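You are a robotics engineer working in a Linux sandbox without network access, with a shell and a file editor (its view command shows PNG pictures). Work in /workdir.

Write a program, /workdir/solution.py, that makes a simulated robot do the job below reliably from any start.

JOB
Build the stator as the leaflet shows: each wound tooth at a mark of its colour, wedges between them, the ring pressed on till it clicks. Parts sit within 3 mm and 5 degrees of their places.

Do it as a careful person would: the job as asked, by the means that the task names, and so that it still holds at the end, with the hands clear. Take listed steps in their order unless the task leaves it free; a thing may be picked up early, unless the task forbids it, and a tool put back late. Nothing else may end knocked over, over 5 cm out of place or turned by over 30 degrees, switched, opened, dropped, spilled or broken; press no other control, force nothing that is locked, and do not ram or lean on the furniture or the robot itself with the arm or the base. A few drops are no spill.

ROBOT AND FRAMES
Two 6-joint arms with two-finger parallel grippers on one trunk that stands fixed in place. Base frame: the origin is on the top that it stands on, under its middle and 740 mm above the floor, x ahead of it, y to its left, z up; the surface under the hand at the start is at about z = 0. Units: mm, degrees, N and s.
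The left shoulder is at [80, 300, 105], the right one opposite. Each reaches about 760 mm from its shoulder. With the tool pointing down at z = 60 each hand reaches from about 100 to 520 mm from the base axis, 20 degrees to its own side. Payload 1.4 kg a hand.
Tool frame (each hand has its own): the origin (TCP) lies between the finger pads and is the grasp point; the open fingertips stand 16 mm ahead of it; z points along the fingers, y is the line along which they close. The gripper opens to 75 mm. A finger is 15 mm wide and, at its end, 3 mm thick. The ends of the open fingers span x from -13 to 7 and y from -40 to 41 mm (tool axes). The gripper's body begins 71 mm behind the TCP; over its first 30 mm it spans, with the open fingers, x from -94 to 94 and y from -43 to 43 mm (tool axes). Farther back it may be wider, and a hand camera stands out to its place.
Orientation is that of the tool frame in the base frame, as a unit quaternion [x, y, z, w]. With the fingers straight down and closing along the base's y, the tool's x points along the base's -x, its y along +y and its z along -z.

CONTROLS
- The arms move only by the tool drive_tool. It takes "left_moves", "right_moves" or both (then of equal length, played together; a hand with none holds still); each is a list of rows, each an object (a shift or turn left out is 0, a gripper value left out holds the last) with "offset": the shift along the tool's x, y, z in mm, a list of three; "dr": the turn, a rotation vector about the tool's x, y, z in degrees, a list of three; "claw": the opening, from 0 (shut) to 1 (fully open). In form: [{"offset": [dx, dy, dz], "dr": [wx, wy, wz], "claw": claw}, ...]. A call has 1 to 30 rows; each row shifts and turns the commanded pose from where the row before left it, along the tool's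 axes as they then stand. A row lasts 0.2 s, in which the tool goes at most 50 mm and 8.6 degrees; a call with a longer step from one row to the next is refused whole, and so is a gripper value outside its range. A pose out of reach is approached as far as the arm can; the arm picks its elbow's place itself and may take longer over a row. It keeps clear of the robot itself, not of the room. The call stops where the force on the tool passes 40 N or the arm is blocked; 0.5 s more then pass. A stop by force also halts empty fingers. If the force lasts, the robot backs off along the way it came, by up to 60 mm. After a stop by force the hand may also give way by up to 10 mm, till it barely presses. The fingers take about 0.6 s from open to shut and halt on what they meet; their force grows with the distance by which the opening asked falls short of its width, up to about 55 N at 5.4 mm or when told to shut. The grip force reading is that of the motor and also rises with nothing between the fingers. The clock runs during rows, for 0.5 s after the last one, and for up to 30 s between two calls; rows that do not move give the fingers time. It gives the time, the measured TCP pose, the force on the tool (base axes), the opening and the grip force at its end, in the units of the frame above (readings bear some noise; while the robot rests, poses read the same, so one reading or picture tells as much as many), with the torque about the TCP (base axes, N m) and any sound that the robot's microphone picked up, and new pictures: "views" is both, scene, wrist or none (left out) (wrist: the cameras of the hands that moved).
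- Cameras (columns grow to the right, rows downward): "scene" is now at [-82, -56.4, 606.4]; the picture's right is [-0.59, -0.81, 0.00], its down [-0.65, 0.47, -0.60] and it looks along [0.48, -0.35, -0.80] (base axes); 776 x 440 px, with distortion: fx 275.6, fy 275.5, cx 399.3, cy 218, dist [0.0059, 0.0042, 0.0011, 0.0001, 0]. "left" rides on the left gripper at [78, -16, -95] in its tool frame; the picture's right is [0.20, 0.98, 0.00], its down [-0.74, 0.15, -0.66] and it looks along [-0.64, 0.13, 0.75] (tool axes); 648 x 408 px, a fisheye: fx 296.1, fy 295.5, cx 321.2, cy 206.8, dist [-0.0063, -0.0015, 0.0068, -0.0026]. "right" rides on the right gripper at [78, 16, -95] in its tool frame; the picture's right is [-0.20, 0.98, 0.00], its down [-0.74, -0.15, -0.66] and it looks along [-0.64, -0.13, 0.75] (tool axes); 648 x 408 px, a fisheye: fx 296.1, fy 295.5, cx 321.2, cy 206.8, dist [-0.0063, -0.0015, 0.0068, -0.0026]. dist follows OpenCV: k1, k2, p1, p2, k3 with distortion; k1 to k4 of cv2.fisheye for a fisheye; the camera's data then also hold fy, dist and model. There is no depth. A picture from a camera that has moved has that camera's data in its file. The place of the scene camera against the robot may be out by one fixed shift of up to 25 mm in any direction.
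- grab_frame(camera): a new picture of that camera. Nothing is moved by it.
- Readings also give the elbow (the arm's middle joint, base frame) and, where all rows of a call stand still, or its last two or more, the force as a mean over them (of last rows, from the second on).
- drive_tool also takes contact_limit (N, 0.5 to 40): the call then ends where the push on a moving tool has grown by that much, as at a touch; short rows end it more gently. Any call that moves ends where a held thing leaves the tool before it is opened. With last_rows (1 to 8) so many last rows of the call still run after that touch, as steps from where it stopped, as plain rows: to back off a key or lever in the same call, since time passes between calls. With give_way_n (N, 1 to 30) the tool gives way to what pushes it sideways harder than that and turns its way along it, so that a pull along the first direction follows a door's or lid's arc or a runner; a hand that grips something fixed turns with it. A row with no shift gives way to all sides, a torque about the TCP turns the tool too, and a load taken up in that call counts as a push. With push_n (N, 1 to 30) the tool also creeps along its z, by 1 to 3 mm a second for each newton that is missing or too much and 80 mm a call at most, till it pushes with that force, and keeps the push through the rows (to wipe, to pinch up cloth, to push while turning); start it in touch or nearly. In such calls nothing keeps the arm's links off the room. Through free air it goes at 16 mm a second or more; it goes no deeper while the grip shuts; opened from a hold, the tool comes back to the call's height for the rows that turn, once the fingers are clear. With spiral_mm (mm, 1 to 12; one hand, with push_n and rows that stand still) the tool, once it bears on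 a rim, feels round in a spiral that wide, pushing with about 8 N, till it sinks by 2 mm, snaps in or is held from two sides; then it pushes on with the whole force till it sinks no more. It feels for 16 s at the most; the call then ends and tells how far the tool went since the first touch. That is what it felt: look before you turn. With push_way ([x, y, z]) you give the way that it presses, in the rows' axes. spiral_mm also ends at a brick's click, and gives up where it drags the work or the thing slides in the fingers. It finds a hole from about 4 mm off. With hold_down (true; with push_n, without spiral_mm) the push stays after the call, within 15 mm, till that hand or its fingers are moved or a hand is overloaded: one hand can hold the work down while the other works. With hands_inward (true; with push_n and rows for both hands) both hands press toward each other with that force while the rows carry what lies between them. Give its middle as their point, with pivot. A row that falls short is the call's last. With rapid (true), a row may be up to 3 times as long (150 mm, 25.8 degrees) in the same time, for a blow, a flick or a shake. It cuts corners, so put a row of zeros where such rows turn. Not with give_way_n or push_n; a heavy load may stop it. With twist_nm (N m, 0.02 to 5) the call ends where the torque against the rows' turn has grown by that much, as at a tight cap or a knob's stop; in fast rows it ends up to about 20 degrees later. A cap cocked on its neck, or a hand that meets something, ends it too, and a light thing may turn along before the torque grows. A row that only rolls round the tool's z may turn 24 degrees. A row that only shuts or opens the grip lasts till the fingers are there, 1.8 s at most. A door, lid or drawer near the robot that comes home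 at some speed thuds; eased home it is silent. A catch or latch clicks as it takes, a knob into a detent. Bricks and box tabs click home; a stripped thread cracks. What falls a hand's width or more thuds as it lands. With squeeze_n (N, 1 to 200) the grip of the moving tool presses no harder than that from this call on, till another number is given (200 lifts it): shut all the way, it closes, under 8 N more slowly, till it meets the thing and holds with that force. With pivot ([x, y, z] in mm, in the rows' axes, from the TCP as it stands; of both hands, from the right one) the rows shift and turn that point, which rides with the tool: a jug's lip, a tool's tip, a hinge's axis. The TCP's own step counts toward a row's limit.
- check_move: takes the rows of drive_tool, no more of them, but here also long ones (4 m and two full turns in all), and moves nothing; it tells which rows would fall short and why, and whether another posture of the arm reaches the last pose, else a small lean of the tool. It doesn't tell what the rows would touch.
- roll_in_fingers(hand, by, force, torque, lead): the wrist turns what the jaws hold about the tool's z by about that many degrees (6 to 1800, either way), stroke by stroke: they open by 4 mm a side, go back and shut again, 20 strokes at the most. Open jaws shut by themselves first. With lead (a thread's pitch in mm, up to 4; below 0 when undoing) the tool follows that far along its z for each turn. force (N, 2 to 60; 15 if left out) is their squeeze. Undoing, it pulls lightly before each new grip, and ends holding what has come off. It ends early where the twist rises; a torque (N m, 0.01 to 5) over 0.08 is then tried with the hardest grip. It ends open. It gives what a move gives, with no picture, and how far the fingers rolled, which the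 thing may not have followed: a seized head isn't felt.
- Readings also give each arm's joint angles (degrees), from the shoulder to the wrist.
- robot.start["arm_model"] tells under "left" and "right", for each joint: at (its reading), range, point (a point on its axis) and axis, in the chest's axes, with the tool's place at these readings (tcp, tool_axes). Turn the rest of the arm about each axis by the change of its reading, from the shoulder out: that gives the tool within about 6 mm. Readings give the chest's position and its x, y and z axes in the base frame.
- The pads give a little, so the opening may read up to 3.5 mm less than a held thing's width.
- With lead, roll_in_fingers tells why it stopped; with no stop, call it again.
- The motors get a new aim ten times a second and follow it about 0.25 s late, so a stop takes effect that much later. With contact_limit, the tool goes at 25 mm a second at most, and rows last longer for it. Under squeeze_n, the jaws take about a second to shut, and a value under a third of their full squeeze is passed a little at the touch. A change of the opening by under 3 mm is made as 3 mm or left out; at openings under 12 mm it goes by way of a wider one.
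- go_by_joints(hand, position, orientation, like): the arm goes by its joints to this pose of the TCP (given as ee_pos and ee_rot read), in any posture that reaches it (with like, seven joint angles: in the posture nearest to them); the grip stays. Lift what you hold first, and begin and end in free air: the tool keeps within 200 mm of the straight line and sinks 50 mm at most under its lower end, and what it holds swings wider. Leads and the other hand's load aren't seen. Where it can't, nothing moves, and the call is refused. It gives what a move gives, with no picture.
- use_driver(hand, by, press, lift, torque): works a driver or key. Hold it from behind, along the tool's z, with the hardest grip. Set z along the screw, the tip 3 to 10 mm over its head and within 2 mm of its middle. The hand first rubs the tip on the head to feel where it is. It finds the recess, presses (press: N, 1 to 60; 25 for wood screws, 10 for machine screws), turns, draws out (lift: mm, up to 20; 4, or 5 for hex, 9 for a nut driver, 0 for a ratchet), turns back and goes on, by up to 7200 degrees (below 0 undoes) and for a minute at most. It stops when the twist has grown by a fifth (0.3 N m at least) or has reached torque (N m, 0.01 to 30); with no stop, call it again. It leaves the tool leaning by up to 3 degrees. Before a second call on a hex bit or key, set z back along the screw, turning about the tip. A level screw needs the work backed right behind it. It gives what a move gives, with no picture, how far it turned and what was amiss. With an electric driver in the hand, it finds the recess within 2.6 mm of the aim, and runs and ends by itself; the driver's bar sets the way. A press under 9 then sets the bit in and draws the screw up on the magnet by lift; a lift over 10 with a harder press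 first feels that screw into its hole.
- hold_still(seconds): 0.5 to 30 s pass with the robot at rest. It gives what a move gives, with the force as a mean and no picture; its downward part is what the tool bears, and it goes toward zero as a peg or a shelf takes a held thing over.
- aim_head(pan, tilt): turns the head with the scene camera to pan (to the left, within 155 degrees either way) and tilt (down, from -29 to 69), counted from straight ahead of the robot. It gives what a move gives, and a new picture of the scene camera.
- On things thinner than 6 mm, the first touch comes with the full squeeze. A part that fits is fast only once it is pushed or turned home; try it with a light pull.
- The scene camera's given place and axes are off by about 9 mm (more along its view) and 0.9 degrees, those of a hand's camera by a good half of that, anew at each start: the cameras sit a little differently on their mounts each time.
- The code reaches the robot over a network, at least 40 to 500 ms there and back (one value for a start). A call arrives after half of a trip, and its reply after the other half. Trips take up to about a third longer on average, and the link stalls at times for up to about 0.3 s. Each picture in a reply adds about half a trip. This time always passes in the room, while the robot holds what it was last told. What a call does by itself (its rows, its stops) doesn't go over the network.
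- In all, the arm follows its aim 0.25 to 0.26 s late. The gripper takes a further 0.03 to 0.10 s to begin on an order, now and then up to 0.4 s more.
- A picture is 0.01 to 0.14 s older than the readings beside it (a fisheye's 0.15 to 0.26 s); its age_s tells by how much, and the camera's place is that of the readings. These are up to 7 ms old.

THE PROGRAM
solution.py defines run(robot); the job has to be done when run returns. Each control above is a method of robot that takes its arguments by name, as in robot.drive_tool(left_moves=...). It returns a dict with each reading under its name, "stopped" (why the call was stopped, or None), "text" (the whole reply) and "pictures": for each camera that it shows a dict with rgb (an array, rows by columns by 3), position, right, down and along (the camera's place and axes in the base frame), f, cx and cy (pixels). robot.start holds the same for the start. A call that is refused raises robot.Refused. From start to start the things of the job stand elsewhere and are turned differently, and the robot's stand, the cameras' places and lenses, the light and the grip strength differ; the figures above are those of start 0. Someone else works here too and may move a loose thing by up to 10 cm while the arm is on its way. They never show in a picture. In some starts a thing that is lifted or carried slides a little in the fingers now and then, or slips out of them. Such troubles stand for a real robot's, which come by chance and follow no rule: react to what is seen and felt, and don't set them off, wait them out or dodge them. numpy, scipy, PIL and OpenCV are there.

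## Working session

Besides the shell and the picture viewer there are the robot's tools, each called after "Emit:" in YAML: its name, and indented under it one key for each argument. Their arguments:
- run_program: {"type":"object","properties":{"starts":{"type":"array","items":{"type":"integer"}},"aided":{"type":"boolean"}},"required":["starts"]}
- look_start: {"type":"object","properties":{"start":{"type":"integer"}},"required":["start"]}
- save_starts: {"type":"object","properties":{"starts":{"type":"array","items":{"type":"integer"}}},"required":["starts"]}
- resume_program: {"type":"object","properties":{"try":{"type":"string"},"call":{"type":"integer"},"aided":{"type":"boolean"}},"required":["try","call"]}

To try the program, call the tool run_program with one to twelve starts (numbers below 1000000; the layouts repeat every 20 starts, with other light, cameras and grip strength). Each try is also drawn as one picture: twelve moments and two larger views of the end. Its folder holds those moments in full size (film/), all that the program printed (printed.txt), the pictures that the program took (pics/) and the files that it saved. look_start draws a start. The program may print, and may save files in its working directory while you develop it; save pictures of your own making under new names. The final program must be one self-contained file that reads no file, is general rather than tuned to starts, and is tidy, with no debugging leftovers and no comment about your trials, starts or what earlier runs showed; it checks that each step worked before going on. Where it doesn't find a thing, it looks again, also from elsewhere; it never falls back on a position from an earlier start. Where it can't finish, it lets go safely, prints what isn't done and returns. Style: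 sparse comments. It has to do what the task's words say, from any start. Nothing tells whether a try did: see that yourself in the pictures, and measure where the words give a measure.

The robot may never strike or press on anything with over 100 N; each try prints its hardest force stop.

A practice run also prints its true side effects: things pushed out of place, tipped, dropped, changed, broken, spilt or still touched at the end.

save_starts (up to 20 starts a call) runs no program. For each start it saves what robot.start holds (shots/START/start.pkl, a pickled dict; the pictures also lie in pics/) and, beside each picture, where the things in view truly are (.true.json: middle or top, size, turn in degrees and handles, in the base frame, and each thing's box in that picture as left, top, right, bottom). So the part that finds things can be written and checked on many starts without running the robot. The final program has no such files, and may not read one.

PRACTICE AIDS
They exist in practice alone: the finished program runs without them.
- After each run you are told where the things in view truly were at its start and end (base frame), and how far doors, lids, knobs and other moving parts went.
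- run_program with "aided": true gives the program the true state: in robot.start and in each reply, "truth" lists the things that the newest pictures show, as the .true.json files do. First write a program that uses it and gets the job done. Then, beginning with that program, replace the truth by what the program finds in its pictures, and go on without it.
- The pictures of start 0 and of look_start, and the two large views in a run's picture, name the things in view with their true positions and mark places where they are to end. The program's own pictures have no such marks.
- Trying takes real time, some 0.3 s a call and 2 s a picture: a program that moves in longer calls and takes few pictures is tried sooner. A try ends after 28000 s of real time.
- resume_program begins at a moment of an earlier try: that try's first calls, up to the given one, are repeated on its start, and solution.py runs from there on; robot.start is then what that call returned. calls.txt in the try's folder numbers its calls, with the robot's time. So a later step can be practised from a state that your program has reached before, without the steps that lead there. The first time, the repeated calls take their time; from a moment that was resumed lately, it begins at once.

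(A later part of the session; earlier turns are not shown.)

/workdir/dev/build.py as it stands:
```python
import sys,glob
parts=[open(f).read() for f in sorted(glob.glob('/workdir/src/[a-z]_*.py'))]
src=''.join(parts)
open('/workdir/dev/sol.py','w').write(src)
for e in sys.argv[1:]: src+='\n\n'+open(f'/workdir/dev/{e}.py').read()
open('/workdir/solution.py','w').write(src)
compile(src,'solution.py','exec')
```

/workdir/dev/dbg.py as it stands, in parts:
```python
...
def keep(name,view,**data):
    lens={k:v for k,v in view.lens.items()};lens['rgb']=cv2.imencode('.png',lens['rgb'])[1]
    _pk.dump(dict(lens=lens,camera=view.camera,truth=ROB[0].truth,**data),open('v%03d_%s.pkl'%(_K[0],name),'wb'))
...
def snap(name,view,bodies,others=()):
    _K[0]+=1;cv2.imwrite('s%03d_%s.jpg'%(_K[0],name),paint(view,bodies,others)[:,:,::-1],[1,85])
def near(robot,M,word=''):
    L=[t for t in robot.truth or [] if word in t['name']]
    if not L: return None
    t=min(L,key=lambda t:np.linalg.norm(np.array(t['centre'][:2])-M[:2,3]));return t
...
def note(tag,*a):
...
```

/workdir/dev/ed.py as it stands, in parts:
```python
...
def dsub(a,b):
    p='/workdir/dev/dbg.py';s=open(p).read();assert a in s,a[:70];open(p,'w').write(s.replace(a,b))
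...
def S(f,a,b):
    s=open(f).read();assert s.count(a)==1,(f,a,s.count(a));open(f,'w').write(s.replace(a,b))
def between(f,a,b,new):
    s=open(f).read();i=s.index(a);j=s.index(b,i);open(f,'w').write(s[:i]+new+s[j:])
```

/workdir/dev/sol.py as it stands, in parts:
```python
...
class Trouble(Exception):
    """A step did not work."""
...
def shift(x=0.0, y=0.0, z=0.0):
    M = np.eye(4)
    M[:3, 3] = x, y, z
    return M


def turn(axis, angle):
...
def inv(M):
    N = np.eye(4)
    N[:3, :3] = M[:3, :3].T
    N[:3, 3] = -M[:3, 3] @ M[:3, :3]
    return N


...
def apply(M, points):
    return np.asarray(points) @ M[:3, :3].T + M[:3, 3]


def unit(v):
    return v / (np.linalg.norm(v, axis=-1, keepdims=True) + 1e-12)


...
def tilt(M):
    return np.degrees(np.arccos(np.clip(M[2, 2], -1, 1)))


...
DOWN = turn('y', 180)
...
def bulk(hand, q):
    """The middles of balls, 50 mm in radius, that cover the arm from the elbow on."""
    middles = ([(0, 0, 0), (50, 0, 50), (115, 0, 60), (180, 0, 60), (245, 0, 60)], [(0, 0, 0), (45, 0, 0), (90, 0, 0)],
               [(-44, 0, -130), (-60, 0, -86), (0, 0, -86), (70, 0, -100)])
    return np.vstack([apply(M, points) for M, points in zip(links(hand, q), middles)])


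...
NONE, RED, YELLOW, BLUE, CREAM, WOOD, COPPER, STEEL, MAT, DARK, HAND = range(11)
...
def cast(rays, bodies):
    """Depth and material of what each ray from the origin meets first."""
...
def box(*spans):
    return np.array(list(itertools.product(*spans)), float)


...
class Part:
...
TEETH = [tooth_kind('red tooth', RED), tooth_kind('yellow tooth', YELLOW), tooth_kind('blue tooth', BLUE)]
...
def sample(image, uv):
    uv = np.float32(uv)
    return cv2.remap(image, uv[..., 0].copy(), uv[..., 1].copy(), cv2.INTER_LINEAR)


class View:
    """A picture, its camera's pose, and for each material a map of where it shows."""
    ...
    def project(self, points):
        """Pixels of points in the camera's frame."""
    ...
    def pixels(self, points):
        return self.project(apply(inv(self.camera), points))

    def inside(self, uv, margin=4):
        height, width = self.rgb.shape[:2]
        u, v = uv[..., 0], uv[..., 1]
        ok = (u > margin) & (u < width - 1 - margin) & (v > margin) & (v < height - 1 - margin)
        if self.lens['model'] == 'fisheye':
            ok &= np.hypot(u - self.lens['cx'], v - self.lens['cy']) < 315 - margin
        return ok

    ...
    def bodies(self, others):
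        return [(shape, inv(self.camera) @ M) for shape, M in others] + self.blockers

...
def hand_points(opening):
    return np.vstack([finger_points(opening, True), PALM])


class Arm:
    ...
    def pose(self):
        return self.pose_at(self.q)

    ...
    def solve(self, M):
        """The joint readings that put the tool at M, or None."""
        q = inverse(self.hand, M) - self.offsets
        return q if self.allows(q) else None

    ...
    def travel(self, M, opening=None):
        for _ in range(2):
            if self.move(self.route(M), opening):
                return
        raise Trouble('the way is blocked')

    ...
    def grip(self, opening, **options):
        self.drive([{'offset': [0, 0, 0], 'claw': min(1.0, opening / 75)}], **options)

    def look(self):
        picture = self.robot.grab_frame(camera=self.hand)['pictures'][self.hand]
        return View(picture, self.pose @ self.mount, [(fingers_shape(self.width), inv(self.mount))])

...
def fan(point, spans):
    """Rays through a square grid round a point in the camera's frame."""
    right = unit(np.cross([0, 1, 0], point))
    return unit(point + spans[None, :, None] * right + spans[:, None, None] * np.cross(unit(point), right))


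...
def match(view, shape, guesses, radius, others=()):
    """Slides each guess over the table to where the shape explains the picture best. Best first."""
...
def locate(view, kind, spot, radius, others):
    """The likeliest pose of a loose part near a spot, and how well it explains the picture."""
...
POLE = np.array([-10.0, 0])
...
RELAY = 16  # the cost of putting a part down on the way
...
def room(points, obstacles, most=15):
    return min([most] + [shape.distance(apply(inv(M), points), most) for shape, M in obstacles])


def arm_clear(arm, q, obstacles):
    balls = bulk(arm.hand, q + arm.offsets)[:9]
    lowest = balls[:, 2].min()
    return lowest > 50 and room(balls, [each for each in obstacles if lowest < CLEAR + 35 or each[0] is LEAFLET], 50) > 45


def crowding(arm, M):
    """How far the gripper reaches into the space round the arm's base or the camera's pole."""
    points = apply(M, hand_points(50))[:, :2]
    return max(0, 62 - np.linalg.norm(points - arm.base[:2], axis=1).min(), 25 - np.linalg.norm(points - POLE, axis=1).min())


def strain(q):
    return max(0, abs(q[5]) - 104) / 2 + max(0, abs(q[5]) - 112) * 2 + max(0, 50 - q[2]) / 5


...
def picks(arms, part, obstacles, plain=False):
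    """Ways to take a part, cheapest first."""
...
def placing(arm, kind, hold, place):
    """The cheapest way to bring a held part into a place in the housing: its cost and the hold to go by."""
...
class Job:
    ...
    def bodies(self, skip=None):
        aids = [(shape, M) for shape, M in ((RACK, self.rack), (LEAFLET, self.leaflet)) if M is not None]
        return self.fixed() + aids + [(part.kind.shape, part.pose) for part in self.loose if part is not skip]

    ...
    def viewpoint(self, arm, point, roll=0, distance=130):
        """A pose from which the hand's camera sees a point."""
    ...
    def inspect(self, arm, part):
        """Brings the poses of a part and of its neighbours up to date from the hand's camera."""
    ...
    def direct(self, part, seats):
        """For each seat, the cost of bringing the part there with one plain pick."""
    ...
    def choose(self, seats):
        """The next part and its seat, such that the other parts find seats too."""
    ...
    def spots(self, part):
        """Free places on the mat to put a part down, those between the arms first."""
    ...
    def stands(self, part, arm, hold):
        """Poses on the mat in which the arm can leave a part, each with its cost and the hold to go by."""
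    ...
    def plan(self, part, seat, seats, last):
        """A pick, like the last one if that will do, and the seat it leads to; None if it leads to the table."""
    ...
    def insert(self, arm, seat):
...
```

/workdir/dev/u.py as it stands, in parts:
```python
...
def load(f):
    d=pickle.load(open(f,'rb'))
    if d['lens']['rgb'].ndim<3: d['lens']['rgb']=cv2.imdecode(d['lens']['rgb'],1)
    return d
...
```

```bash
cd /workdir && python - <<'E'
import cv2,glob
fs=sorted(glob.glob('runs/054_start232/v*.pkl'));print(fs)
import pickle,sys,numpy as np
sys.path.insert(0,'dev')
from sol import *
T=[]
for f in fs:
    d=pickle.load(open(f,'rb'))
    if 'tooth' not in str(d.get('kind')): continue
    L=dict(d['lens']);L['rgb']=cv2.imdecode(L['rgb'],1);v=View(L,d['camera'])
    uv=v.pixels(apply(d['pose'],(0,0,34)));x,y=uv.astype(int)
    im=cv2.copyMakeBorder(L['rgb'],100,100,100,100,0)[y+20:y+180,x+20:x+180]
    im=cv2.resize((255*(im/255.)**.75).astype(np.uint8),None,fx=2.5,fy=2.5,interpolation=cv2.INTER_CUBIC)[:,:,::-1].copy()
    cv2.putText(im,f[-16:],(5,15),0,.5,(255,255,255));T.append(im)
while len(T)%4: T.append(T[0]*0)
cv2.imwrite('/tmp/a.png',np.vstack([np.hstack(T[i:i+4]) for i in range(0,len(T),4)]))
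E
```

```text
['runs/054_start232/v001_survey.pkl', 'runs/054_start232/v005_confirm.pkl', 'runs/054_start232/v007_trouble.pkl', 'runs/054_start232/v008_survey.pkl', 'runs/054_start232/v012_confirm.pkl', 'runs/054_start232/v015_trouble.pkl', 'runs/054_start232/v016_survey.pkl', 'runs/054_start232/v017_inspect.pkl', 'runs/054_start232/v018_inspect.pkl', 'runs/054_start232/v019_closer.pkl', 'runs/054_start232/v020_inspect.pkl', 'runs/054_start232/v021_closer.pkl', 'runs/054_start232/v025_confirm.pkl', 'runs/054_start232/v029_confirm.pkl', 'runs/054_start232/v033_confirm.pkl', 'runs/054_start232/v038_confirm.pkl', 'runs/054_start232/v043_confirm.pkl', 'runs/054_start232/v047_confirm.pkl', 'runs/054_start232/v048_inspect.pkl', 'runs/054_start232/v049_closer.pkl', 'runs/054_start232/v050_trouble.pkl', 'runs/054_start232/v051_survey.pkl', 'runs/054_start232/v052_inspect.pkl', 'runs/054_start232/v053_closer.pkl', 'runs/054_start232/v057_confirm.pkl', 'runs/054_start232/v061_confirm.pkl', 'runs/054_start232/v065_confirm.pkl', 'runs/054_start232/v069_confirm.pkl', 'runs/054_start232/v070_confirm.pkl', 'runs/054_start232/v074_confirm.pkl', 'runs/054_start232/v078_confirm.pkl', 'runs/054_start232/v079_confirm.pkl', 'runs/054_start232/v083_confirm.pkl', 'runs/054_start232/v084_confirm.pkl', 'runs/054_start232/v088_confirm.pkl', 'runs/054_start232/v092_confirm.pkl', 'runs/054_start232/v093_confirm.pkl', 'runs/054_start232/v097_confirm.pkl', 'runs/054_start232/v098_confirm.pkl', 'runs/054_start232/v099_confirm.pkl', 'runs/054_start232/v100_confirm.pkl', 'runs/054_start232/v101_confirm.pkl', 'runs/054_start232/v102_confirm.pkl', 'runs/054_start232/v103_confirm.pkl', 'runs/054_start232/v104_confirm.pkl', 'runs/054_start232/v105_confirm.pkl', 'runs/054_start232/v106_confirm.pkl', 'runs/054_start232/v108_closer.pkl',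 'runs/054_start232/v112_ring.pkl', 'runs/054_start232/v113_ring.pkl']
```

View /tmp/a.png

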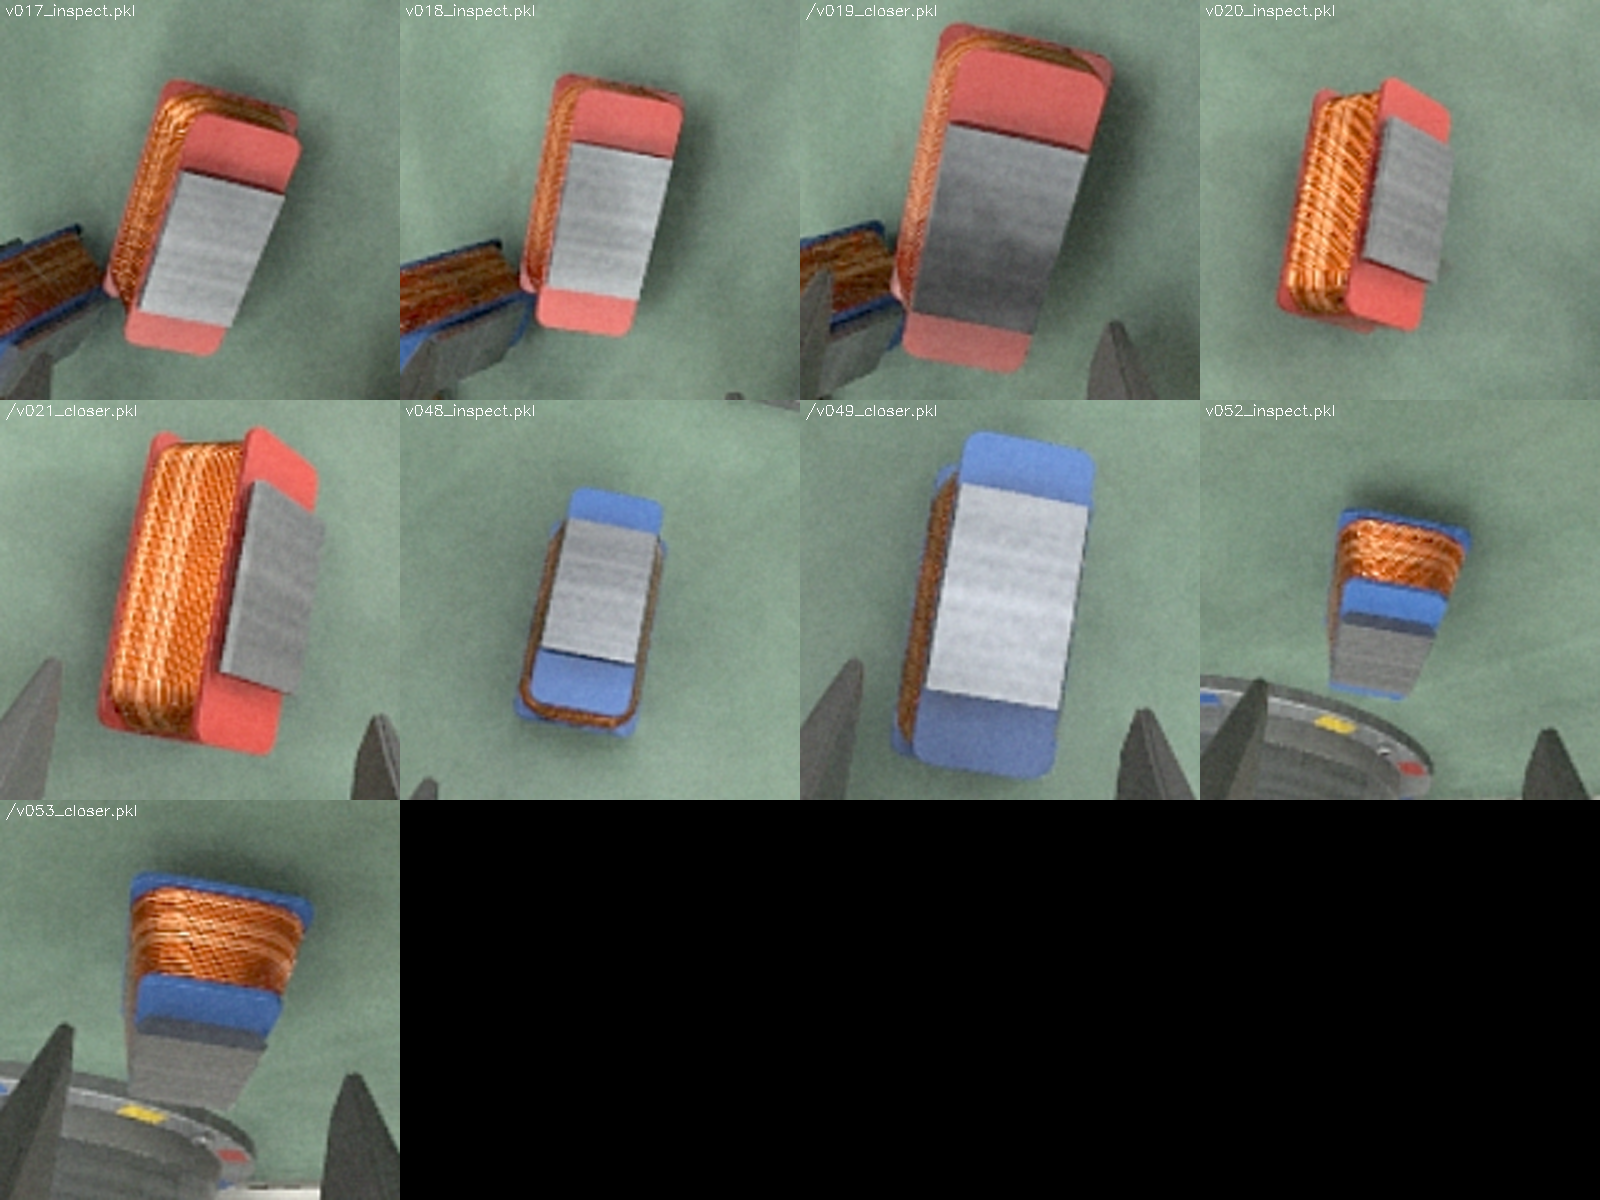

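```bash
cd /workdir && cat src/d_arm.py; ls dev
```

```text
# ---------------------------------------------------------------- arms

PLAY = np.array([0.27, 0.68, 0.5, 0.42, 0.42, 0.38])  # how far friction makes each joint trail its command
STIFFNESS = np.array([80, 80, 80, 10, 10, 10.0])  # N m per radian
PARKED = np.array([0, -25, 60, 83, 0, 0.0])
LOOKOUT = np.array([-12, 80, 84, 0.0])
CLEAR = 97  # nothing on the table stands higher
TIP = np.array([-2.5, 0, 16])  # between the fingertips
PALM = np.vstack([box(np.linspace(-94, 94, 19), np.linspace(-43, 43, 9), [-71]), box((-94, 94), (-43, 0, 43), (-86, -101))])


def tool_pose(reply, hand):
    M = shift(*reply[hand + '_ee_pos'])
    M[:3, :3] = Rotation.from_quat(reply[hand + '_ee_rot']).as_matrix()
    return M


def drawn_back(q, other):
    """A high posture with the yaw of q, its roll halfway to that of another."""
    return np.r_[q[0], PARKED[1:5], (q[5] + other[5]) / 2]


def still(count):
    return [{'offset': [0, 0, 0]} for _ in range(count)]


def finger_points(opening, between=False):
    """Points on the fingers, and perhaps midway between them, in the tool frame."""
    points = []
    for z in (16, 11, 5, -2, -11, -19, -27, -36, -45, -58):
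        back, inner, outer = (np.interp(-z, (-16, 10.8, 45, 71), values)
                              for values in ((-8.5, -31.8, -63.1, -87), (0, 0.7, 3.1, 5), (2.8, 7.7, 21.7, 24)))
        ys = [side * (opening / 2 + y) for side in (-1, 1) for y in (inner, outer)]
        points.append(box(np.linspace(back, 3.6, 5), ys + [0] * between, [z]))
    return np.vstack(points)


def hand_points(opening):
    return np.vstack([finger_points(opening, True), PALM])


class Arm:
    """Moves one hand in true coordinates: the joints' readings plus their estimated offsets."""

    def __init__(self, robot, hand):
        self.robot, self.hand, self.base = robot, hand, BASE[hand]
        self.offsets, self.lag = np.zeros(6), np.zeros(6)
        self.mount = inv(tool_pose(robot.start, hand)) @ camera_pose(robot.start['pictures'][hand])
        self.heard = ''
        self.read(robot.start)
        self.parked = self.aloft = False
        self.held = self.hold = None  # the part in the fingers, and its pose in the tool frame
        self.span, self.steepest, self.leaflet = 0, 87.4, None

    def read(self, reply):
        self.reply, self.q = reply, inverse(self.hand, tool_pose(reply, self.hand))
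        self.width = reply[self.hand + '_width']
        self.heard += str(reply.get('heard') or '')

    @property
    def pose(self):
        return self.pose_at(self.q)

    @property
    def clear(self):
        """The height at which the hand and its load travel."""
        return CLEAR + (self.held.kind.droop if self.held else 0)

    def pose_at(self, q):
        return forward(self.hand, q + self.offsets)

    def allows(self, q):
        return (LOWEST < q).all() and (q < HIGHEST).all() and q[3] < self.steepest - 60 / (q[2] - 13.8)

    def solve(self, M):
        """The joint readings that put the tool at M, or None."""
        q = inverse(self.hand, M) - self.offsets
        return q if self.allows(q) else None

    def leaning(self, M, most=45, pivot=None):
        """M, leant outward about the pivot as little as brings it in reach, or None."""
        if self.solve(M) is not None:
            return M
        wrist = (M @ inv(WRIST_TO_TOOL))[:3, 3] - self.base
        frame = shift(*(M[:3, 3] if pivot is None else pivot)) @ turn('z', bearing(wrist))
        outward = np.clip((230 - np.hypot(*wrist[:2])) / 20, 0, 3)  # near the base, leaning alone gains no height

        def leant(angle):
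            return frame @ shift(outward * angle) @ turn('y', -angle) @ inv(frame) @ M

        for angle in (*range(4, most, 4), most):
            if self.solve(leant(angle)) is not None:
                for step in (2, 1, 0.5, 0.25):
                    if angle > step and self.solve(leant(angle - step)) is not None:
                        angle -= step
                return leant(angle)
        return None

    def joints(self, M, pivot=None):
        roll = inverse(self.hand, M)[5] - self.offsets[5]
        excess = np.sign(roll) * np.clip(abs(roll) - HIGHEST[5] + 0.5, 0, 4)
        M = self.leaning(M @ turn('z', 1.5 * excess), pivot=pivot)
        if M is None:
            raise Trouble('a pose is out of reach')
        return self.solve(M)

    def bend(self, q, force):
        """How far the commands must lead the soft joints for the fingertips to press straight down."""
        levers = [apply(self.pose_at(q + axis), TIP)[2] - apply(self.pose_at(q), TIP)[2] for axis in np.eye(6)]
        return -np.degrees(force * np.degrees(levers) / 1000 / STIFFNESS)

    def lowest(self, M, load=None):
        """The lowest point of the fingers and their load, with the tool at M."""
        if load is None:
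            load = apply(self.hold, self.held.kind.shape.corners) if self.held else np.zeros((0, 3))
        points = apply(M, np.vstack([hand_points(self.width), load]))
        return points[points[:, 2].argmin()]

    def line(self, start, end, pivot=None):
        """Joint readings along a straight line; pivot is in the tool frame."""
        change = to_vector(inv(start) @ end)
        n = int(np.linalg.norm(change[:3]) / 20) + 1
        poses = [start @ from_vector(change * (k + 1) / n) for k in range(n)]
        return [self.joints(M, None if pivot is None else apply(M, pivot)) for M in poses]

    def climb(self, M, load=None):
        """The way up from M to where the hand clears everything, and away from the arm's own base."""
        low = self.lowest(M, load)
        path = self.line(M, shift(z=self.clear - low[2]) @ M, apply(inv(M), low)) if low[2] < self.clear - 8 else []
        top = self.pose_at(path[-1]) if path else M
        out = (top[:3, 3] - self.base) * [1, 1, 0]
        if np.linalg.norm(out) < 190:
            path.append(self.joints(shift(*unit(out) * 210 - out) @ top))
        return path

    def route(self, M):
        """Up, across and down to M."""
        down = [*self.climb(M)[::-1], self.joints(M)]
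        if self.aloft:
            return [drawn_back(down[0], self.q), *down]
        up = [self.q, *self.climb(self.pose)]
        return up[1:] + self.across(up[-1], down[0]) + down

    def across(self, start, end):
        """Stations between two postures that keep the arm off the leaflet and its load from dipping."""
        stations = []
        if abs(start[0] - end[0]) > 30:  # an arc would swing wide
            middle = self.pose_at((start + end) / 2)
            out = (self.pose_at(start)[:2, 3] + self.pose_at(end)[:2, 3]) / 2 - self.base[:2]
            middle[:2, 3] = self.base[:2] + unit(out) * max(np.linalg.norm(out), 240)
            stations = [] if self.leaning(middle) is None else [self.joints(middle)]
        legs = np.vstack([np.linspace(a, b, 6)[1:] for a, b in zip([start, *stations], [*stations, end])])[:-1]
        if min(map(self.leeway, legs)) < min(45, self.leeway(start) - 5, self.leeway(end) - 5):
            note('detour')
            return [drawn_back(start, end), drawn_back(end, start)]
        poses = [self.pose_at(q) for q in legs]
        lows = [self.lowest(M) for M in poses]
        if min(low[2] for low in lows) > self.clear - 10:
            return stations
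        return [self.joints(shift(z=max(0, self.clear - low[2])) @ M, low) for M, low in zip(poses, lows)]

    def leeway(self, q):
        return 60 if self.leaflet is None else LEAFLET.distance(apply(inv(self.leaflet), bulk(self.hand, q + self.offsets)), 60)

    def rows(self, path, speed=45, swing=8.3):
        """Rows along a path of joint readings, each led by the play of the joints that move."""
        rows, q, lag, way = [], self.q, self.lag, np.zeros(6)
        for goal in path:
            moving = np.abs(goal - q) > 0.03
            start, way = q + lag, np.where(moving, np.sign(goal - q), way)
            q, lag = goal, np.where(moving, PLAY * way, np.clip(lag, -PLAY, PLAY))
            for n in itertools.count(1):
                poses = [forward(self.hand, start + (q + lag - start) * k / n) for k in range(n + 1)]
                steps = np.array([to_vector(inv(A) @ B) for A, B in zip(poses, poses[1:])])
                if (np.linalg.norm(steps.reshape(n, 2, 3), axis=2) < [speed, swing]).all():
                    break
            rows += [{'offset': step[:3].tolist(), 'dr': step[3:].tolist()} for step in steps]
        return rows, q + lag, way

    def possible(self, path):
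        """Whether the robot's own body leaves the path free."""
        reply = self.robot.check_move(**{self.hand + '_moves': self.rows(path, 250, 60)[0][:30]})
        note('check', reply['text'][:150])
        return 'fall short' not in reply['text']

    def drive(self, rows, **options):
        try:
            self.read(self.robot.drive_tool(**{self.hand + '_moves': rows}, **options))
        except self.robot.Refused as refusal:
            raise Trouble(f'a move was refused: {refusal}') from refusal
        if self.held and self.width < self.span - 6:
            name, self.held = self.held.kind.name, None
            raise Trouble(f'the {name} has slipped out')
        return not self.reply['stopped'] and 'out of reach' not in self.reply['text']

    def move(self, path, opening=None, speed=45, **options):
        self.parked = self.aloft = False
        for _ in range(3):
            rows, aim, way = self.rows(path, speed)
            if opening is not None:
                rows[0]['claw'] = opening / 75
            before = path[-2] if len(path) > 1 else self.q
            done = all(self.drive(rows[k:k + 30], **options) for k in range(0, len(rows), 30))
            followed = way * (self.q - before) > 0.05
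            free = np.where(followed, PLAY * way, np.clip(aim - self.q, -PLAY, PLAY))
            self.lag = (aim - self.q if self.bears() else free) * done
            if 'joint 4 at its end' not in self.reply['text']:
                break
            self.jump(np.minimum(self.q, HIGHEST - 1))  # the command has run ahead of the wrist
            self.steepest = max(self.steepest - 0.5, 85.4)
            path = path[np.linalg.norm(np.array(path) - self.q, axis=1).argmin():]
        return done

    def jump(self, q):
        """Goes to a posture whatever the last command was."""
        M, angles = forward(self.hand, q), self.reply[self.hand + '_joint angles']
        try:
            self.read(self.robot.go_by_joints(hand=self.hand, position=M[:3, 3].tolist(), like=angles,
                                              orientation=Rotation.from_matrix(M[:3, :3]).as_quat().tolist()))
            self.lag = q - self.q
        except self.robot.Refused:
            self.lag = np.zeros(6)
        note('jump', q, self.lag)

    def travel(self, M, opening=None):
        for _ in range(2):
            if self.move(self.route(M), opening):
                return
        raise Trouble('the way is blocked')

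    def slide(self, M, speed=25, pivot=None, **options):
        return self.move(self.line(self.pose, M, pivot), speed=speed, **options)

    def settle(self, M, point=(0, 0, 0), within=1.0, height=3.0):
        """Works against the joints' friction until a point of the tool is where it would be at M.

        Returns whether the tool hangs free."""
        for _ in range(6):
            miss, q = apply(M, point) - apply(self.pose, point), self.joints(M, apply(M, point))
            if self.bears():
                break
            if np.hypot(*miss[:2]) > 3 or abs(miss[2]) > height or twist(self.pose, self.pose_at(q)) > 1.2:
                done = self.move([np.where(np.abs(q - self.q) > 0.15, q, self.q)])
            elif np.hypot(*miss[:2]) > within:  # yaw and elbow stick least
                axes = np.eye(6)[[0, 2]]
                J = np.array([apply(self.pose_at(self.q + axis), point) - apply(self.pose, point) for axis in axes])
                done = self.move([self.q + 0.8 * np.linalg.solve(J[:, :2].T, miss[:2]) @ axes])
            else:
                break
            if not done:
                break
        note('settled', _, apply(self.pose, point) - apply(M, point), self.reply[self.hand + '_ft_force'])
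        return not self.bears()

    def bears(self):
        """Whether the tool presses down or sideways by more than the joints' friction accounts for."""
        x, y, z = self.reply[self.hand + '_ft_force']
        return max(z, np.hypot(x, y) - 4) > 6 + 1000 / np.linalg.norm(self.pose[:2, 3] - self.base[:2])

    def feel_table(self, M):
        """Goes down past M till the fingertips touch; returns how much higher than reckoned the table lies."""
        self.slide(M, 15)
        press([self], [self.joints(shift(z=-self.lowest(M)[2] - 4) @ M)], 4)
        height = self.lowest(self.pose)[2]
        note('table', height, self.reply[self.hand + '_ft_force'])
        if height > 9:
            raise Trouble('a finger has landed on something')
        return height

    def rise(self):
        for _ in range(3):
            try:
                path = self.climb(self.pose)
            except Trouble:  # a joint is at its end
                path = [np.clip(self.q - (0, 6, 0, 0, 0, 0), LOWEST + 3, HIGHEST - 3)]
            if path:
                self.move(path)

    def withdraw(self, q):
        """Goes to a high posture, drawing back before it turns."""
        for attempt in range(3):
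            if not self.aloft:
                self.rise()
            if attempt == 2:
                self.jump(drawn_back(self.q, self.q))
            self.aloft = self.move([q] if self.aloft else [drawn_back(self.q, q), q])
            if self.aloft:
                return
        raise Trouble(f'the {self.hand} arm cannot withdraw')

    def park(self):
        if not self.parked:
            self.withdraw(PARKED)
            self.parked = True

    def grip(self, opening, **options):
        self.drive([{'offset': [0, 0, 0], 'claw': min(1.0, opening / 75)}], **options)

    def look(self):
        picture = self.robot.grab_frame(camera=self.hand)['pictures'][self.hand]
        return View(picture, self.pose @ self.mount, [(fingers_shape(self.width), inv(self.mount))])

    def learn_mount(self):
        """Finds the fingers in the hand's own pictures."""
        sights = []
        for opening in (15, 41, 75):
            self.grip(opening)
            picture = self.robot.grab_frame(camera=self.hand)['pictures'][self.hand]
            sights.append((View(picture, np.eye(4)), fingers_shape(self.width, DARK)))
        guesses = [inv(self.mount) @ shift(*d) for d in ((0, 0, 0), (7, 0, -7), (-7, 0, 7), (0, 7, 0), (0, -7, 0))]
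        fit = max((Fit(sights, guess, (5, 5, 5, 0.4, 0.4, 0.4), reaches=(16, 12, 8, 5, 3, 2)) for guess in guesses),
                  key=lambda each: each.score)
        note('mount', fit.score, to_vector(self.mount @ fit.pose))
        if fit.score > 0.4:
            self.mount = inv(fit.pose)
        return fit.score > 0.4


def press(arms, postures, force):
    """Presses down with the fingertips, which bear on the work in these postures."""
    plans = [arm.rows([q + arm.bend(q, force)], 6, 2) for arm, q in zip(arms, postures)]
    count = max(len(plan[0]) for plan in plans) + 2
    reply = arms[0].robot.drive_tool(**{arm.hand + '_moves': (plan[0] + still(count))[:count] for arm, plan in zip(arms, plans)})
    for arm, plan in zip(arms, plans):
        arm.read(reply)
        arm.lag = np.zeros(6) if reply['stopped'] else plan[1] - arm.q
    return reply


class Frame:
    """A running estimate of both arms' joint offsets and of the housing's place."""

    def __init__(self, arms, housing):
        self.arms = arms
        self.state = np.r_[np.zeros(12), housing[:2, 3], bearing(housing[:, 0])]
        self.covariance = np.diag(np.square([1.5] * 12 + [15, 15, 1.5]))

    def housing(self, state=None):
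        x, y, yaw = (self.state if state is None else state)[12:]
        return shift(x, y) @ turn('z', yaw)

    def learn(self, arm, view, fit):
        seen, first = arm.mount @ inv(view.camera) @ fit.pose, 6 * self.arms.index(arm)

        def error(state):
            return to_vector(inv(self.housing(state)) @ forward(arm.hand, arm.q + state[first:first + 6]) @ seen)

        miss = error(self.state)
        J = np.stack([error(self.state + d / 100) - miss for d in np.eye(15)], 1) * 100
        noise = 9 * np.linalg.inv(fit.information) + np.diag(np.square([1.5] * 3 + [0.3] * 3))
        gain = self.covariance @ J.T @ np.linalg.inv(J @ self.covariance @ J.T + noise)
        self.state = self.state - gain @ miss
        self.covariance = self.covariance - gain @ J @ self.covariance
        for k, each in enumerate(self.arms):
            each.offsets = self.state[6 * k:6 * k + 6]
RES
__pycache__
a.png
b.png
ba.py
base.py
build.py
dbg.py
dr.sh
dry.py
e.py
ed.py
fake.py
fitfinger.py
h.pkl
ins.py
kin0.py
layouts.pkl
lg.sh
lm.py
lv.sh
m.py
m0.png
m12.png
m16.png
m4.png
m8.png
mm.py
mo.py
models0.py
mont.py
mount.pkl
mount.py
plot.py
r1.py
res.py
ringdet.py
self.pkl
sol.py
t.pkl
t.py
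t1.py
t2.py
t3.py
t4.py
t5.py
t6.py
t7.py
t8.py
t_leaf.py
t_scene.py
t_self.py
t_self2.py
tv.pkl
u.py
vis.py
w1.pkl
w1.py
wr.py
wr2.py
x_cap.py
x_drop.py
x_drop2.py
x_few.py
x_fric.py
x_ins.py
x_near.py
x_pitch.py
x_press.py
x_ring.py
x_self.py
x_servo.py
x_shove.py
x_t.py
```

```bash
cd /workdir/dev && cat ed.py && cat > /tmp/e1.py <<'E'
import sys;sys.path.insert(0,'/workdir/dev')
from ed import *
S(B,"""    \"\"\"Origin in the middle of the foot, the dovetail toward +x.\"\"\"
    def flange""","""    \"\"\"Origin in the middle of the foot, the dovetail toward +x. Only its top bears a coloured cap.\"\"\"
    def flange""")
S(B,"(box((-12.6, 7.5), (-7, 7), (0, 68)), colour)","(box((-12.6, 7.5), (-7, 7), (60, 68)), colour)")
S(B,"""    rests: the ways it can rest on the table; twins: the turns that leave it the same
""","""    rests: the ways it can rest on the table; twins: the turns that leave its outline the same
    capped: whether its top differs from its foot
""")
S(B,"""                 droop=4, crisp=0.55):
""","""                 droop=4, crisp=0.55, capped=False):
""")
S(B,"""        self.droop, self.crisp, self.crown = droop, crisp, np.array([3, 0, shape.corners[:, 2].max()])
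""","""        self.droop, self.crisp, self.crown = droop, crisp, np.array([3, 0, shape.corners[:, 2].max()])
        self.capped, self.equals = capped, self.twins[:1] if capped else self.twins

    def upright(self, M, cosine=0.9):
        return max((M @ twin)[2, 2] for twin in self.equals) > cosine

    def standable(self, hold):
        \"\"\"Whether a hand that holds it so can stand it on its foot.\"\"\"
        return self.upright(DOWN @ hold, 0.4)
""")
S(B,"""        self.kind, self.pose, self.pocket = kind, pose, pocket
""","""        self.kind, self.pose, self.pocket = kind, pose, pocket
        self.trust = 0  # the evidence that its cap is at the end where its pose has it
""")
S(B,"sight=50, nose=(15, 0, 13.4))","sight=50, nose=(15, 0, 13.4), capped=True)")

S(E,"""def turned(spot""","""def cap_evidence(view, kind, M, others):
    \"\"\"The area, in square millimetres, that speaks for a tooth's pose against the same with its ends exchanged.\"\"\"
    to_camera, key = inv(view.camera), kind.shape.keys[0]
    rays = fan(apply(to_camera @ M, kind.shape.middle), np.arange(-55.0, 56))
    uv = view.project(rays)
    colour = (sample(view.maps[key] - view.maps[COPPER], uv) * view.inside(uv, 0)).ravel()
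    labels = [cast(rays.reshape(-1, 3), [(kind.shape, to_camera @ M @ twin)] + view.bodies(others))[1] for twin in kind.twins]
    return colour[labels[0] == key].sum() - colour[labels[1] == key].sum()


def turned(spot""")

S(F,"""    upright = abs(part.pose[2, 2]) > 0.9
    swings = {0: 0} if plain else {0: 0, 10: 2, 20: 4, 30: 6, 42: 8} if upright else {50: 0, 56: 3, 62: 8, 90: 0}
    skews = (0, 5, -5) if plain else (0, 5, -5, 10, -10, 15, -15)
""","""    upright, lies = part.kind.upright(part.pose), abs(part.pose[2, 2]) < 0.9
    swings = {0: 0, 10: 2, 20: 4, 30: 6, 42: 8} if upright else {50: 0, 56: 3, 62: 8, 90: 0}
    swings, skews = ({min(swings): 0}, (0, 5, -5)) if plain else (swings, (0, 5, -5, 10, -10, 15, -15))
""")
S(F,"if grip[-1] or not plain]","if grip[-1] or not (plain and upright)]")
S(F,"if pads[2, 2] > -0.7:","if pads[2, 2] > (-0.7 if lies else -0.5):")
S(F,"""    for twin in kind.twins:
        goal""","""    for twin in kind.equals:
        goal""")

between(G,"    def direct(self","    def choose(self",'''    def direct(self, part, seats):
        """For each seat, the cost of bringing the part there, or else onto its foot, with one plain pick."""
        costs = np.full(len(seats), 40.0)
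        for pick, (k, seat) in itertools.product(picks(self.arms, part, self.bodies(part), True), enumerate(seats)):
            if pick.cost < costs[k] and part.kind.standable(pick.hold):
                onward = placing(pick.arm, part.kind, pick.hold, self.housing @ seat.pose)[0] if pick.final else RELAY
                costs[k] = min(costs[k], pick.cost + pick.arm.parked + onward)
        return costs

''')
between(G,"    def stands(self","    def plan(self",'''    def stands(self, part, arm, hold):
        """Poses on the mat in which the arm can leave a part, upright if the hold allows, each with its cost."""
        kind, obstacles, posts = part.kind, self.bodies(part), [POLE, arm.base[:2] * (1, -1)]
        lying = [rest @ twin for rest, twin in itertools.product(kind.rests, kind.twins) if abs(rest[2, 2]) < 0.9]
        rests, flattest = (kind.equals[:2], -0.4) if kind.standable(hold) else (lying, -0.7)
        for spot, rest, yaw in itertools.product(self.spots(part), rests, range(0, 360, 30)):
            there = shift(*spot) @ turn('z', yaw) @ rest
            tool = there @ inv(hold)
            q = arm.solve(tool) if tool[2, 2] < flattest else None
            if q is None or crowding(arm, tool) or distance_matrix(bulk(arm.hand, q)[5:, :2], posts).min() < 130:
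                continue
            points = apply(tool, hand_points(55))
            if points[:, 2].min() > -1 and room(points, obstacles) > 8 and arm_clear(arm, q, obstacles):
                yield strain(q), there

    def stopovers(self, part, arm, hold, seats):
        """The stands, ranked by how well the part can be taken from there for one of the seats."""
        found = []
        for cost, there in itertools.islice(self.stands(part, arm, hold), 60):
            found.append((cost + (self.direct(Part(part.kind, there), seats).min() if seats else 0), there))
            if sum(each[0] < 5 for each in found) > 3:
                break
        return sorted(found, key=lambda each: each[0])

''')
S(G,"detour = relay * (1 if abs(pick.hold[2, 2]) > 0.4 else 2)","detour = relay * (1 if part.kind.standable(pick.hold) else 2 + abs(pick.hold[2, 2]))")
S(G,"for _, there, arm.hold in self.stopovers","for _, there in self.stopovers")
S(G,"""        part.pose = M
        self.loose = [other for other in self.loose if other.pocket""","""        self.orient(view, part, M)
        self.loose = [other for other in self.loose if other.pocket""")
S(G,"""    def inspect_rack(self""",'''    def orient(self, view, part, M):
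        """Gives a part a new pose, with a tooth's cap at the end that the pictures speak for."""
        if part.kind.capped:
            evidence = cap_evidence(view, part.kind, M, self.bodies(part)) + part.trust * M[:3, 2] @ part.pose[:3, 2]
            note('cap', view, part, M, evidence, self)
            M, part.trust = M @ part.kind.twins[int(evidence < 0)], min(abs(evidence), 60)
        part.pose = M

    def see_end(self, arm, part):
        """Looks at a tooth from beyond one of its ends, where the cap or the bare winding shows."""
        axis, found = part.pose[:3, 2], []
        for side, roll in itertools.product((90, -90), range(-90, 91, 45)):
            with contextlib.suppress(Trouble):
                M = self.viewpoint(arm, part.middle + side * axis * (1, 1, 0), roll, 110)
                camera = M @ arm.mount
                found.append((np.abs([axis, camera[:3, 2]] @ unit(part.middle - camera[:3, 3])).sum(), M))
        if found:
            arm.travel(max(found, key=lambda each: each[0])[1], 75)
            view, guesses = arm.look(), [part.pose @ twin for twin in part.kind.twins]
            self.orient(view, part, match(view, part.kind.shape, guesses, 20, self.bodies(part))[0][1])

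    def inspect_rack(self''')
S(G,"""            self.inspect(arm, part)
        else:
            raise Trouble(f'the {part.kind.name} cannot be made out')""","""            self.inspect(arm, part)
            if part.kind.capped and part.trust < 25 and not looks:
                self.see_end(arm, part)
        else:
            raise Trouble(f'the {part.kind.name} cannot be made out')""")
E
python /tmp/e1.py && cd .. && sed -n 75,135p dev/dbg.py
```

```text
def sub(f,a,b,n=1):
    p='/workdir/src/'+f;s=open(p).read();assert s.count(a)>=1,(f,a[:70]);open(p,'w').write(s.replace(a,b) if n==0 else s.replace(a,b,n))
def dsub(a,b):
    p='/workdir/dev/dbg.py';s=open(p).read();assert a in s,a[:70];open(p,'w').write(s.replace(a,b))
g='g_job.py'
A,B,C,D,E,F,G=['/workdir/src/'+n+'.py' for n in('a_geom','b_shapes','c_vision','d_arm','e_find','f_plan','g_job')]
def S(f,a,b):
    s=open(f).read();assert s.count(a)==1,(f,a,s.count(a));open(f,'w').write(s.replace(a,b))
def between(f,a,b,new):
    s=open(f).read();i=s.index(a);j=s.index(b,i);open(f,'w').write(s[:i]+new+s[j:])
    elif tag=='held':
        view,arm,held,job=a;d=to_vector(inv(arm.pose@arm.hold)@held.pose);job._h='%.2f dhold %s'%(held.score,f1(d))
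        if held.score<.5 or np.abs(d).max()>6:
            snap(tag,view,[(arm.held.kind.shape,held.pose)]);keep(tag,view,held=held.pose,housing=job.housing,tool=arm.pose,hold=arm.hold,width=arm.width,kind=arm.held.kind.name,filled=[[s.filled for s in st] for st in job.steps]);o=job._h
        else: return
    elif tag=='sight':
        view,arm,housing,job=a;o='%s H %.2f dH %s'%(job._h,housing.score,f1(to_vector(inv(job.housing)@housing.pose)[:3]));snap(tag,view,[(arm.held.kind.shape,arm.pose@arm.hold),(HOUSING,housing.pose)],job.stator(housing.pose))
    elif tag=='down':
        E,=a;arm,seat=E.arm,E.seat;e=inv(E.housing@seat.pose)@arm.pose@arm.hold;d=seat.kind.mouth-apply(seat.pose@e,seat.kind.nose)[2]
        o='depth %.1f of %.1f nose %s rot %s F %s'%(d,seat.kind.mouth-E.deepest(),f1((apply(e,seat.kind.nose)-seat.kind.nose)[:2]),f1(to_vector(e)[3:]),f1(arm.reply[arm.hand+'_ft_force']))
        if getattr(E,'_o',0)==o: return
        E._o=o
    elif tag=='confirm':
        view,H,fits,b,seat,job=a;o='%.2f %s at %s'%(H.score,' '.join('%.0f'%(100*f.score) for f in fits),f1(to_vector(inv(H.pose@seat.pose)@b.pose)));snap(tag,view,[(seat.kind.shape,b.pose),(HOUSING,H.pose)],job.stator(H.pose,seat));keep(tag,view,housing=H.pose,seat=seat.pose,filled=[[s.filled for s in st] for st in job.steps])
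        save(job)
        t=near(rb,job.housing@seat.pose,seat.kind.name.split()[0])
        if t and np.linalg.norm(np.array(t['centre'][:2])-(job.housing@seat.pose)[:2,3])<22: o+=' TRUE r %.1f'%truer(rb,t)+' z %s dyaw %.0f tilt %s'%(t['centre'][2],(t['yaw']-bearing((job.housing@seat.pose)[:,0])+180)%360-180,t['tilt'])
    elif tag=='ring':
        view,H,ring,seat,job=a;o='%.2f %.2f at %s dH %s'%(H.score,ring.score,f1(to_vector(inv(H.pose@seat.pose)@ring.pose)),f1(to_vector(inv(job.housing)@H.pose)[:3]));snap(tag,view,[(RING,ring.pose),(HOUSING,H.pose)],job.stator(H.pose,seat));keep(tag,view,housing=H.pose,ring=ring.pose)
    elif tag in('survey','search'):
        job,view=a;o=' '.join('%s%s%s'%(p.kind.name[:3],f1(p.middle[:2]),'' if tilt(p.pose)<30 else 'L') for p in job.loose if p.pocket is None)+' rack %s'%(job.rack is not None and f1(job.rack[:2,3]))+(' state '+f1(job.frame.state) if tag=='survey' else '')
        snap(tag,view,job.bodies());keep(tag,view,housing=job.housing,filled=[[s.filled for s in st] for st in job.steps],pockets=job.pockets);save(job)
    elif tag=='trouble':
        t,job=a;o=str(t)+' @'+' '.join(f1(x.pose[:3,3]) for x in job.arms if not x.parked)
        for x in job.arms:
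            if not x.parked: v=x.look();snap(tag,v,[]);keep(tag,v,housing=job.housing,tool=x.pose,width=x.width,filled=[[s.filled for s in st] for st in job.steps])
    elif tag=='stiff':
        arms,r=a
        for x in arms:
            J=np.array([to_vector(shift(*-x.pose[:3,3])@x.pose_at(x.q+d/100)@inv(x.pose)@shift(*x.pose[:3,3])) for d in np.eye(6)])*100
            tau=-(np.degrees(J[:,:3])@np.array(r[x.hand+'_ft_force'])/1000+J[:,3:]@np.array(r[x.hand+'_ft_torque']))
            o+='\n      lag %s tau %s'%(f1(x.lag),np.array2string(tau,precision=2))
    elif tag=='end':
        job,=a
        if job.frame: rb.grab_frame(camera='scene');o='filled %s clicked %s t %.0f '%([sum(s.filled for s in st) for st in job.steps],job.clicked,rb.t)+judge(job)
    else: o=' '.join(f1(x) if isinstance(x,(np.ndarray,list)) and len(x) and not isinstance(x[0],str) else '%.2f'%x if isinstance(x,float) else str(x) for x in a)
    log('#%d s%d %.0fs %s %s'%(rb.n,_K[0],_tm.time()-T0,tag,o))
def save(job):
    K=TEETH+[WEDGES,RINGS]
    _pk.dump(dict(state=job.frame.state,cov=job.frame.covariance,rack=job.rack,free=np.packbits(job.free),mat=np.packbits(job.mat),heading=job.heading,leaflet=job.leaflet,votes=job.votes,pockets=job.pockets,
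      loose=[(K.index(p.kind),p.pose,p.pocket) for p in job.loose],filled=[[s.filled for s in st] for st in job.steps],
      arms=[(a.mount,a.aloft,a.parked,a.lag) for a in job.arms]),open('state_%d.pkl'%ROB[0].n,'wb'))
def restore(robot,path):
    K=TEETH+[WEDGES,RINGS];d=_pk.load(open(path,'rb'))
    st=dict(robot.start);pics={}
    for h in('left','right'): pics[h]=robot.grab_frame(camera=h)['pictures'][h]
    st['pictures']=pics;robot.start=st
    job=Job(robot);job.frame=Frame(job.arms,np.eye(4));job.frame.state,job.frame.covariance=d['state'],d['cov']
    for k,(a,v) in enumerate(zip(job.arms,d['arms'])): a.mount,a.aloft,a.parked,a.lag=v;a.aloft=a.aloft is True or a.parked;a.offsets=d['state'][6*k:6*k+6]
    job.votes=d.get('votes',0);job.rack,job.pockets=d['rack'],d['pockets'];job.prepared=True;job.leaflet=job.arms[0].leaflet=job.arms[1].leaflet=d.get('leaflet')
    job.free=d['free'] if d['free'].ndim==2 else np.unpackbits(d['free'])[:GROUND[...,0].size].reshape(GROUND.shape[:2])>0
    job.mat=np.unpackbits(d['mat'])[:GROUND[...,0].size].reshape(GROUND.shape[:2])>0 if 'mat' in d else job.free;job.heading=d.get('heading',None if job.rack is None else job.rack[:3,0])
    job.loose=[Part(K[k],M,p) for k,M,p in d['loose']]
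    for st,f in zip(job.steps,d['filled']):
        for s,x in zip(st,f): s.filled=x
    return job
_run=run
def run(robot):
    ROB[0]=Tap(robot)
    try: _run(ROB[0])
    except Exception: log(_tb.format_exc());print('crash')
```

```bash
cd /workdir/dev && python - <<'E'
from ed import *
dsub("""    elif tag=='closer':""","""    elif tag=='cap':
        view,part,M,ev,job=a;t=near(rb,M,part.kind.name.split()[0]);face=M[:3,2]@unit(view.camera[:3,3]-apply(M,(0,0,34)))
        o='%.0f trust %.0f facing %.2f tilt %.0f -> %.0f TRUE %s'%(ev,part.trust,face,tilt(M),tilt(M) if ev>=0 else 180-tilt(M),t and t['tilt'])
        if tilt(M)>30 or ev<80: snap(tag,view,[(part.kind.shape,M@part.kind.twins[int(ev<0)])]);keep(tag,view,pose=M,kind=part.kind.name)
    elif tag=='closer':""")
E
cd .. && python dev/build.py dbg x_drop2 && cat > /tmp/t9.py <<'E'
import sys,glob,pickle;sys.path.insert(0,'/workdir/dev')
from sol import *
K={k.name:k for k in TEETH};R=[]
fs=sorted(glob.glob('/workdir/runs/04[4-9]*/v*_inspect.pkl')+glob.glob('/workdir/runs/05*/v*_inspect.pkl'))
for f in fs:
    d=pickle.load(open(f,'rb'))
    if d.get('kind') not in K: continue
    L=dict(d['lens']);L['rgb']=cv2.imdecode(L['rgb'],1);v=View(L,d['camera']);k=K[d['kind']]
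    w,M=locate(v,k,apply(d['pose'],k.shape.middle),35,[])
    if M is None or w<.15: continue
    e=cap_evidence(v,k,M,[]);face=M[:3,2]@unit(v.camera[:3,3]-apply(M,(0,0,34)))
    x,y=v.pixels(apply(M,(0,0,34))).astype(int)
    im=cv2.copyMakeBorder(L['rgb'],100,100,100,100,0)[y+50:y+150,x+50:x+150]
    if im.shape[:2]!=(100,100): continue
    im=cv2.resize((255*(im/255.)**.75).astype(np.uint8),None,fx=1.6,fy=1.6,interpolation=cv2.INTER_CUBIC)[:,:,::-1].copy()
    cv2.putText(im,'%.2f %+.0f w%.2f'%(abs(face),e*np.sign(face),w),(2,12),0,.45,(255,255,255));R.append((abs(face),e*np.sign(face),im,f))
R.sort(key=lambda r:r[0]);pickle.dump(R,open('/tmp/caps.pkl','wb'))
print(len(R));print(' '.join('%.2f:%+.0f'%r[:2] for r in R))
T=[r[2] for r in R][-60:]
while len(T)%10: T.append(T[0]*0)
cv2.imwrite('/tmp/a.png',np.vstack([np.hstack(T[i:i+10]) for i in range(0,len(T),10)]))
E
export OMP_NUM_THREADS=1; time python /tmp/t9.py
```

```text
133
0.01:+0 0.03:-1 0.03:-2 0.05:+0 0.06:-0 0.07:+0 0.09:-1 0.12:+1 0.12:-9 0.15:-0 0.15:+0 0.15:-0 0.15:+2 0.17:-2 0.17:+3 0.17:-0 0.17:-11 0.18:+0 0.19:-13 0.19:+11 0.19:+1 0.19:+9 0.20:-16 0.21:+4 0.22:-0 0.22:+15 0.23:+20 0.24:+12 0.24:+5 0.24:+6 0.24:+14 0.25:+25 0.27:+26 0.28:+33 0.29:+33 0.29:+24 0.29:+38 0.29:+23 0.29:-5 0.30:+40 0.31:-2 0.31:+36 0.31:+41 0.31:-2 0.31:-2 0.32:+32 0.33:-5 0.33:+25 0.33:+53 0.33:+49 0.33:-4 0.34:+55 0.34:+21 0.35:-2 0.35:+38 0.35:+56 0.35:+9 0.35:+9 0.35:-9 0.36:+38 0.36:+53 0.36:+38 0.36:+64 0.36:-27 0.36:+67 0.37:-17 0.37:+70 0.37:-36 0.37:-21 0.37:+72 0.37:-18 0.37:+75 0.38:+66 0.38:+74 0.38:+67 0.38:+64 0.39:-36 0.39:+83 0.39:+62 0.39:+72 0.39:-15 0.40:-29 0.40:-28 0.40:-12 0.40:+63 0.41:+79 0.42:-43 0.43:-0 0.44:+69 0.44:-52 0.44:-74 0.44:+88 0.45:-27 0.45:-44 0.45:-58 0.46:+101 0.47:-90 0.48:+100 0.49:-80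 0.51:+128 0.78:-233 0.78:+244 0.78:+236 0.79:+162 0.79:-245 0.79:-257 0.80:+215 0.80:-252 0.81:-275 0.81:-223 0.82:-264 0.83:+276 0.83:-264 0.84:-278 0.84:+294 0.85:-252 0.86:-269 0.86:-264 0.86:-307 0.86:-274 0.87:-269 0.87:-299 0.87:-245 0.88:-265 0.88:-270 0.88:-255 0.88:+277 0.88:+274 0.89:-271 0.89:-298 0.92:-328 0.92:-333 0.92:-273
real	1m20.849s
user	1m19.447s
sys	0m0.205s
```

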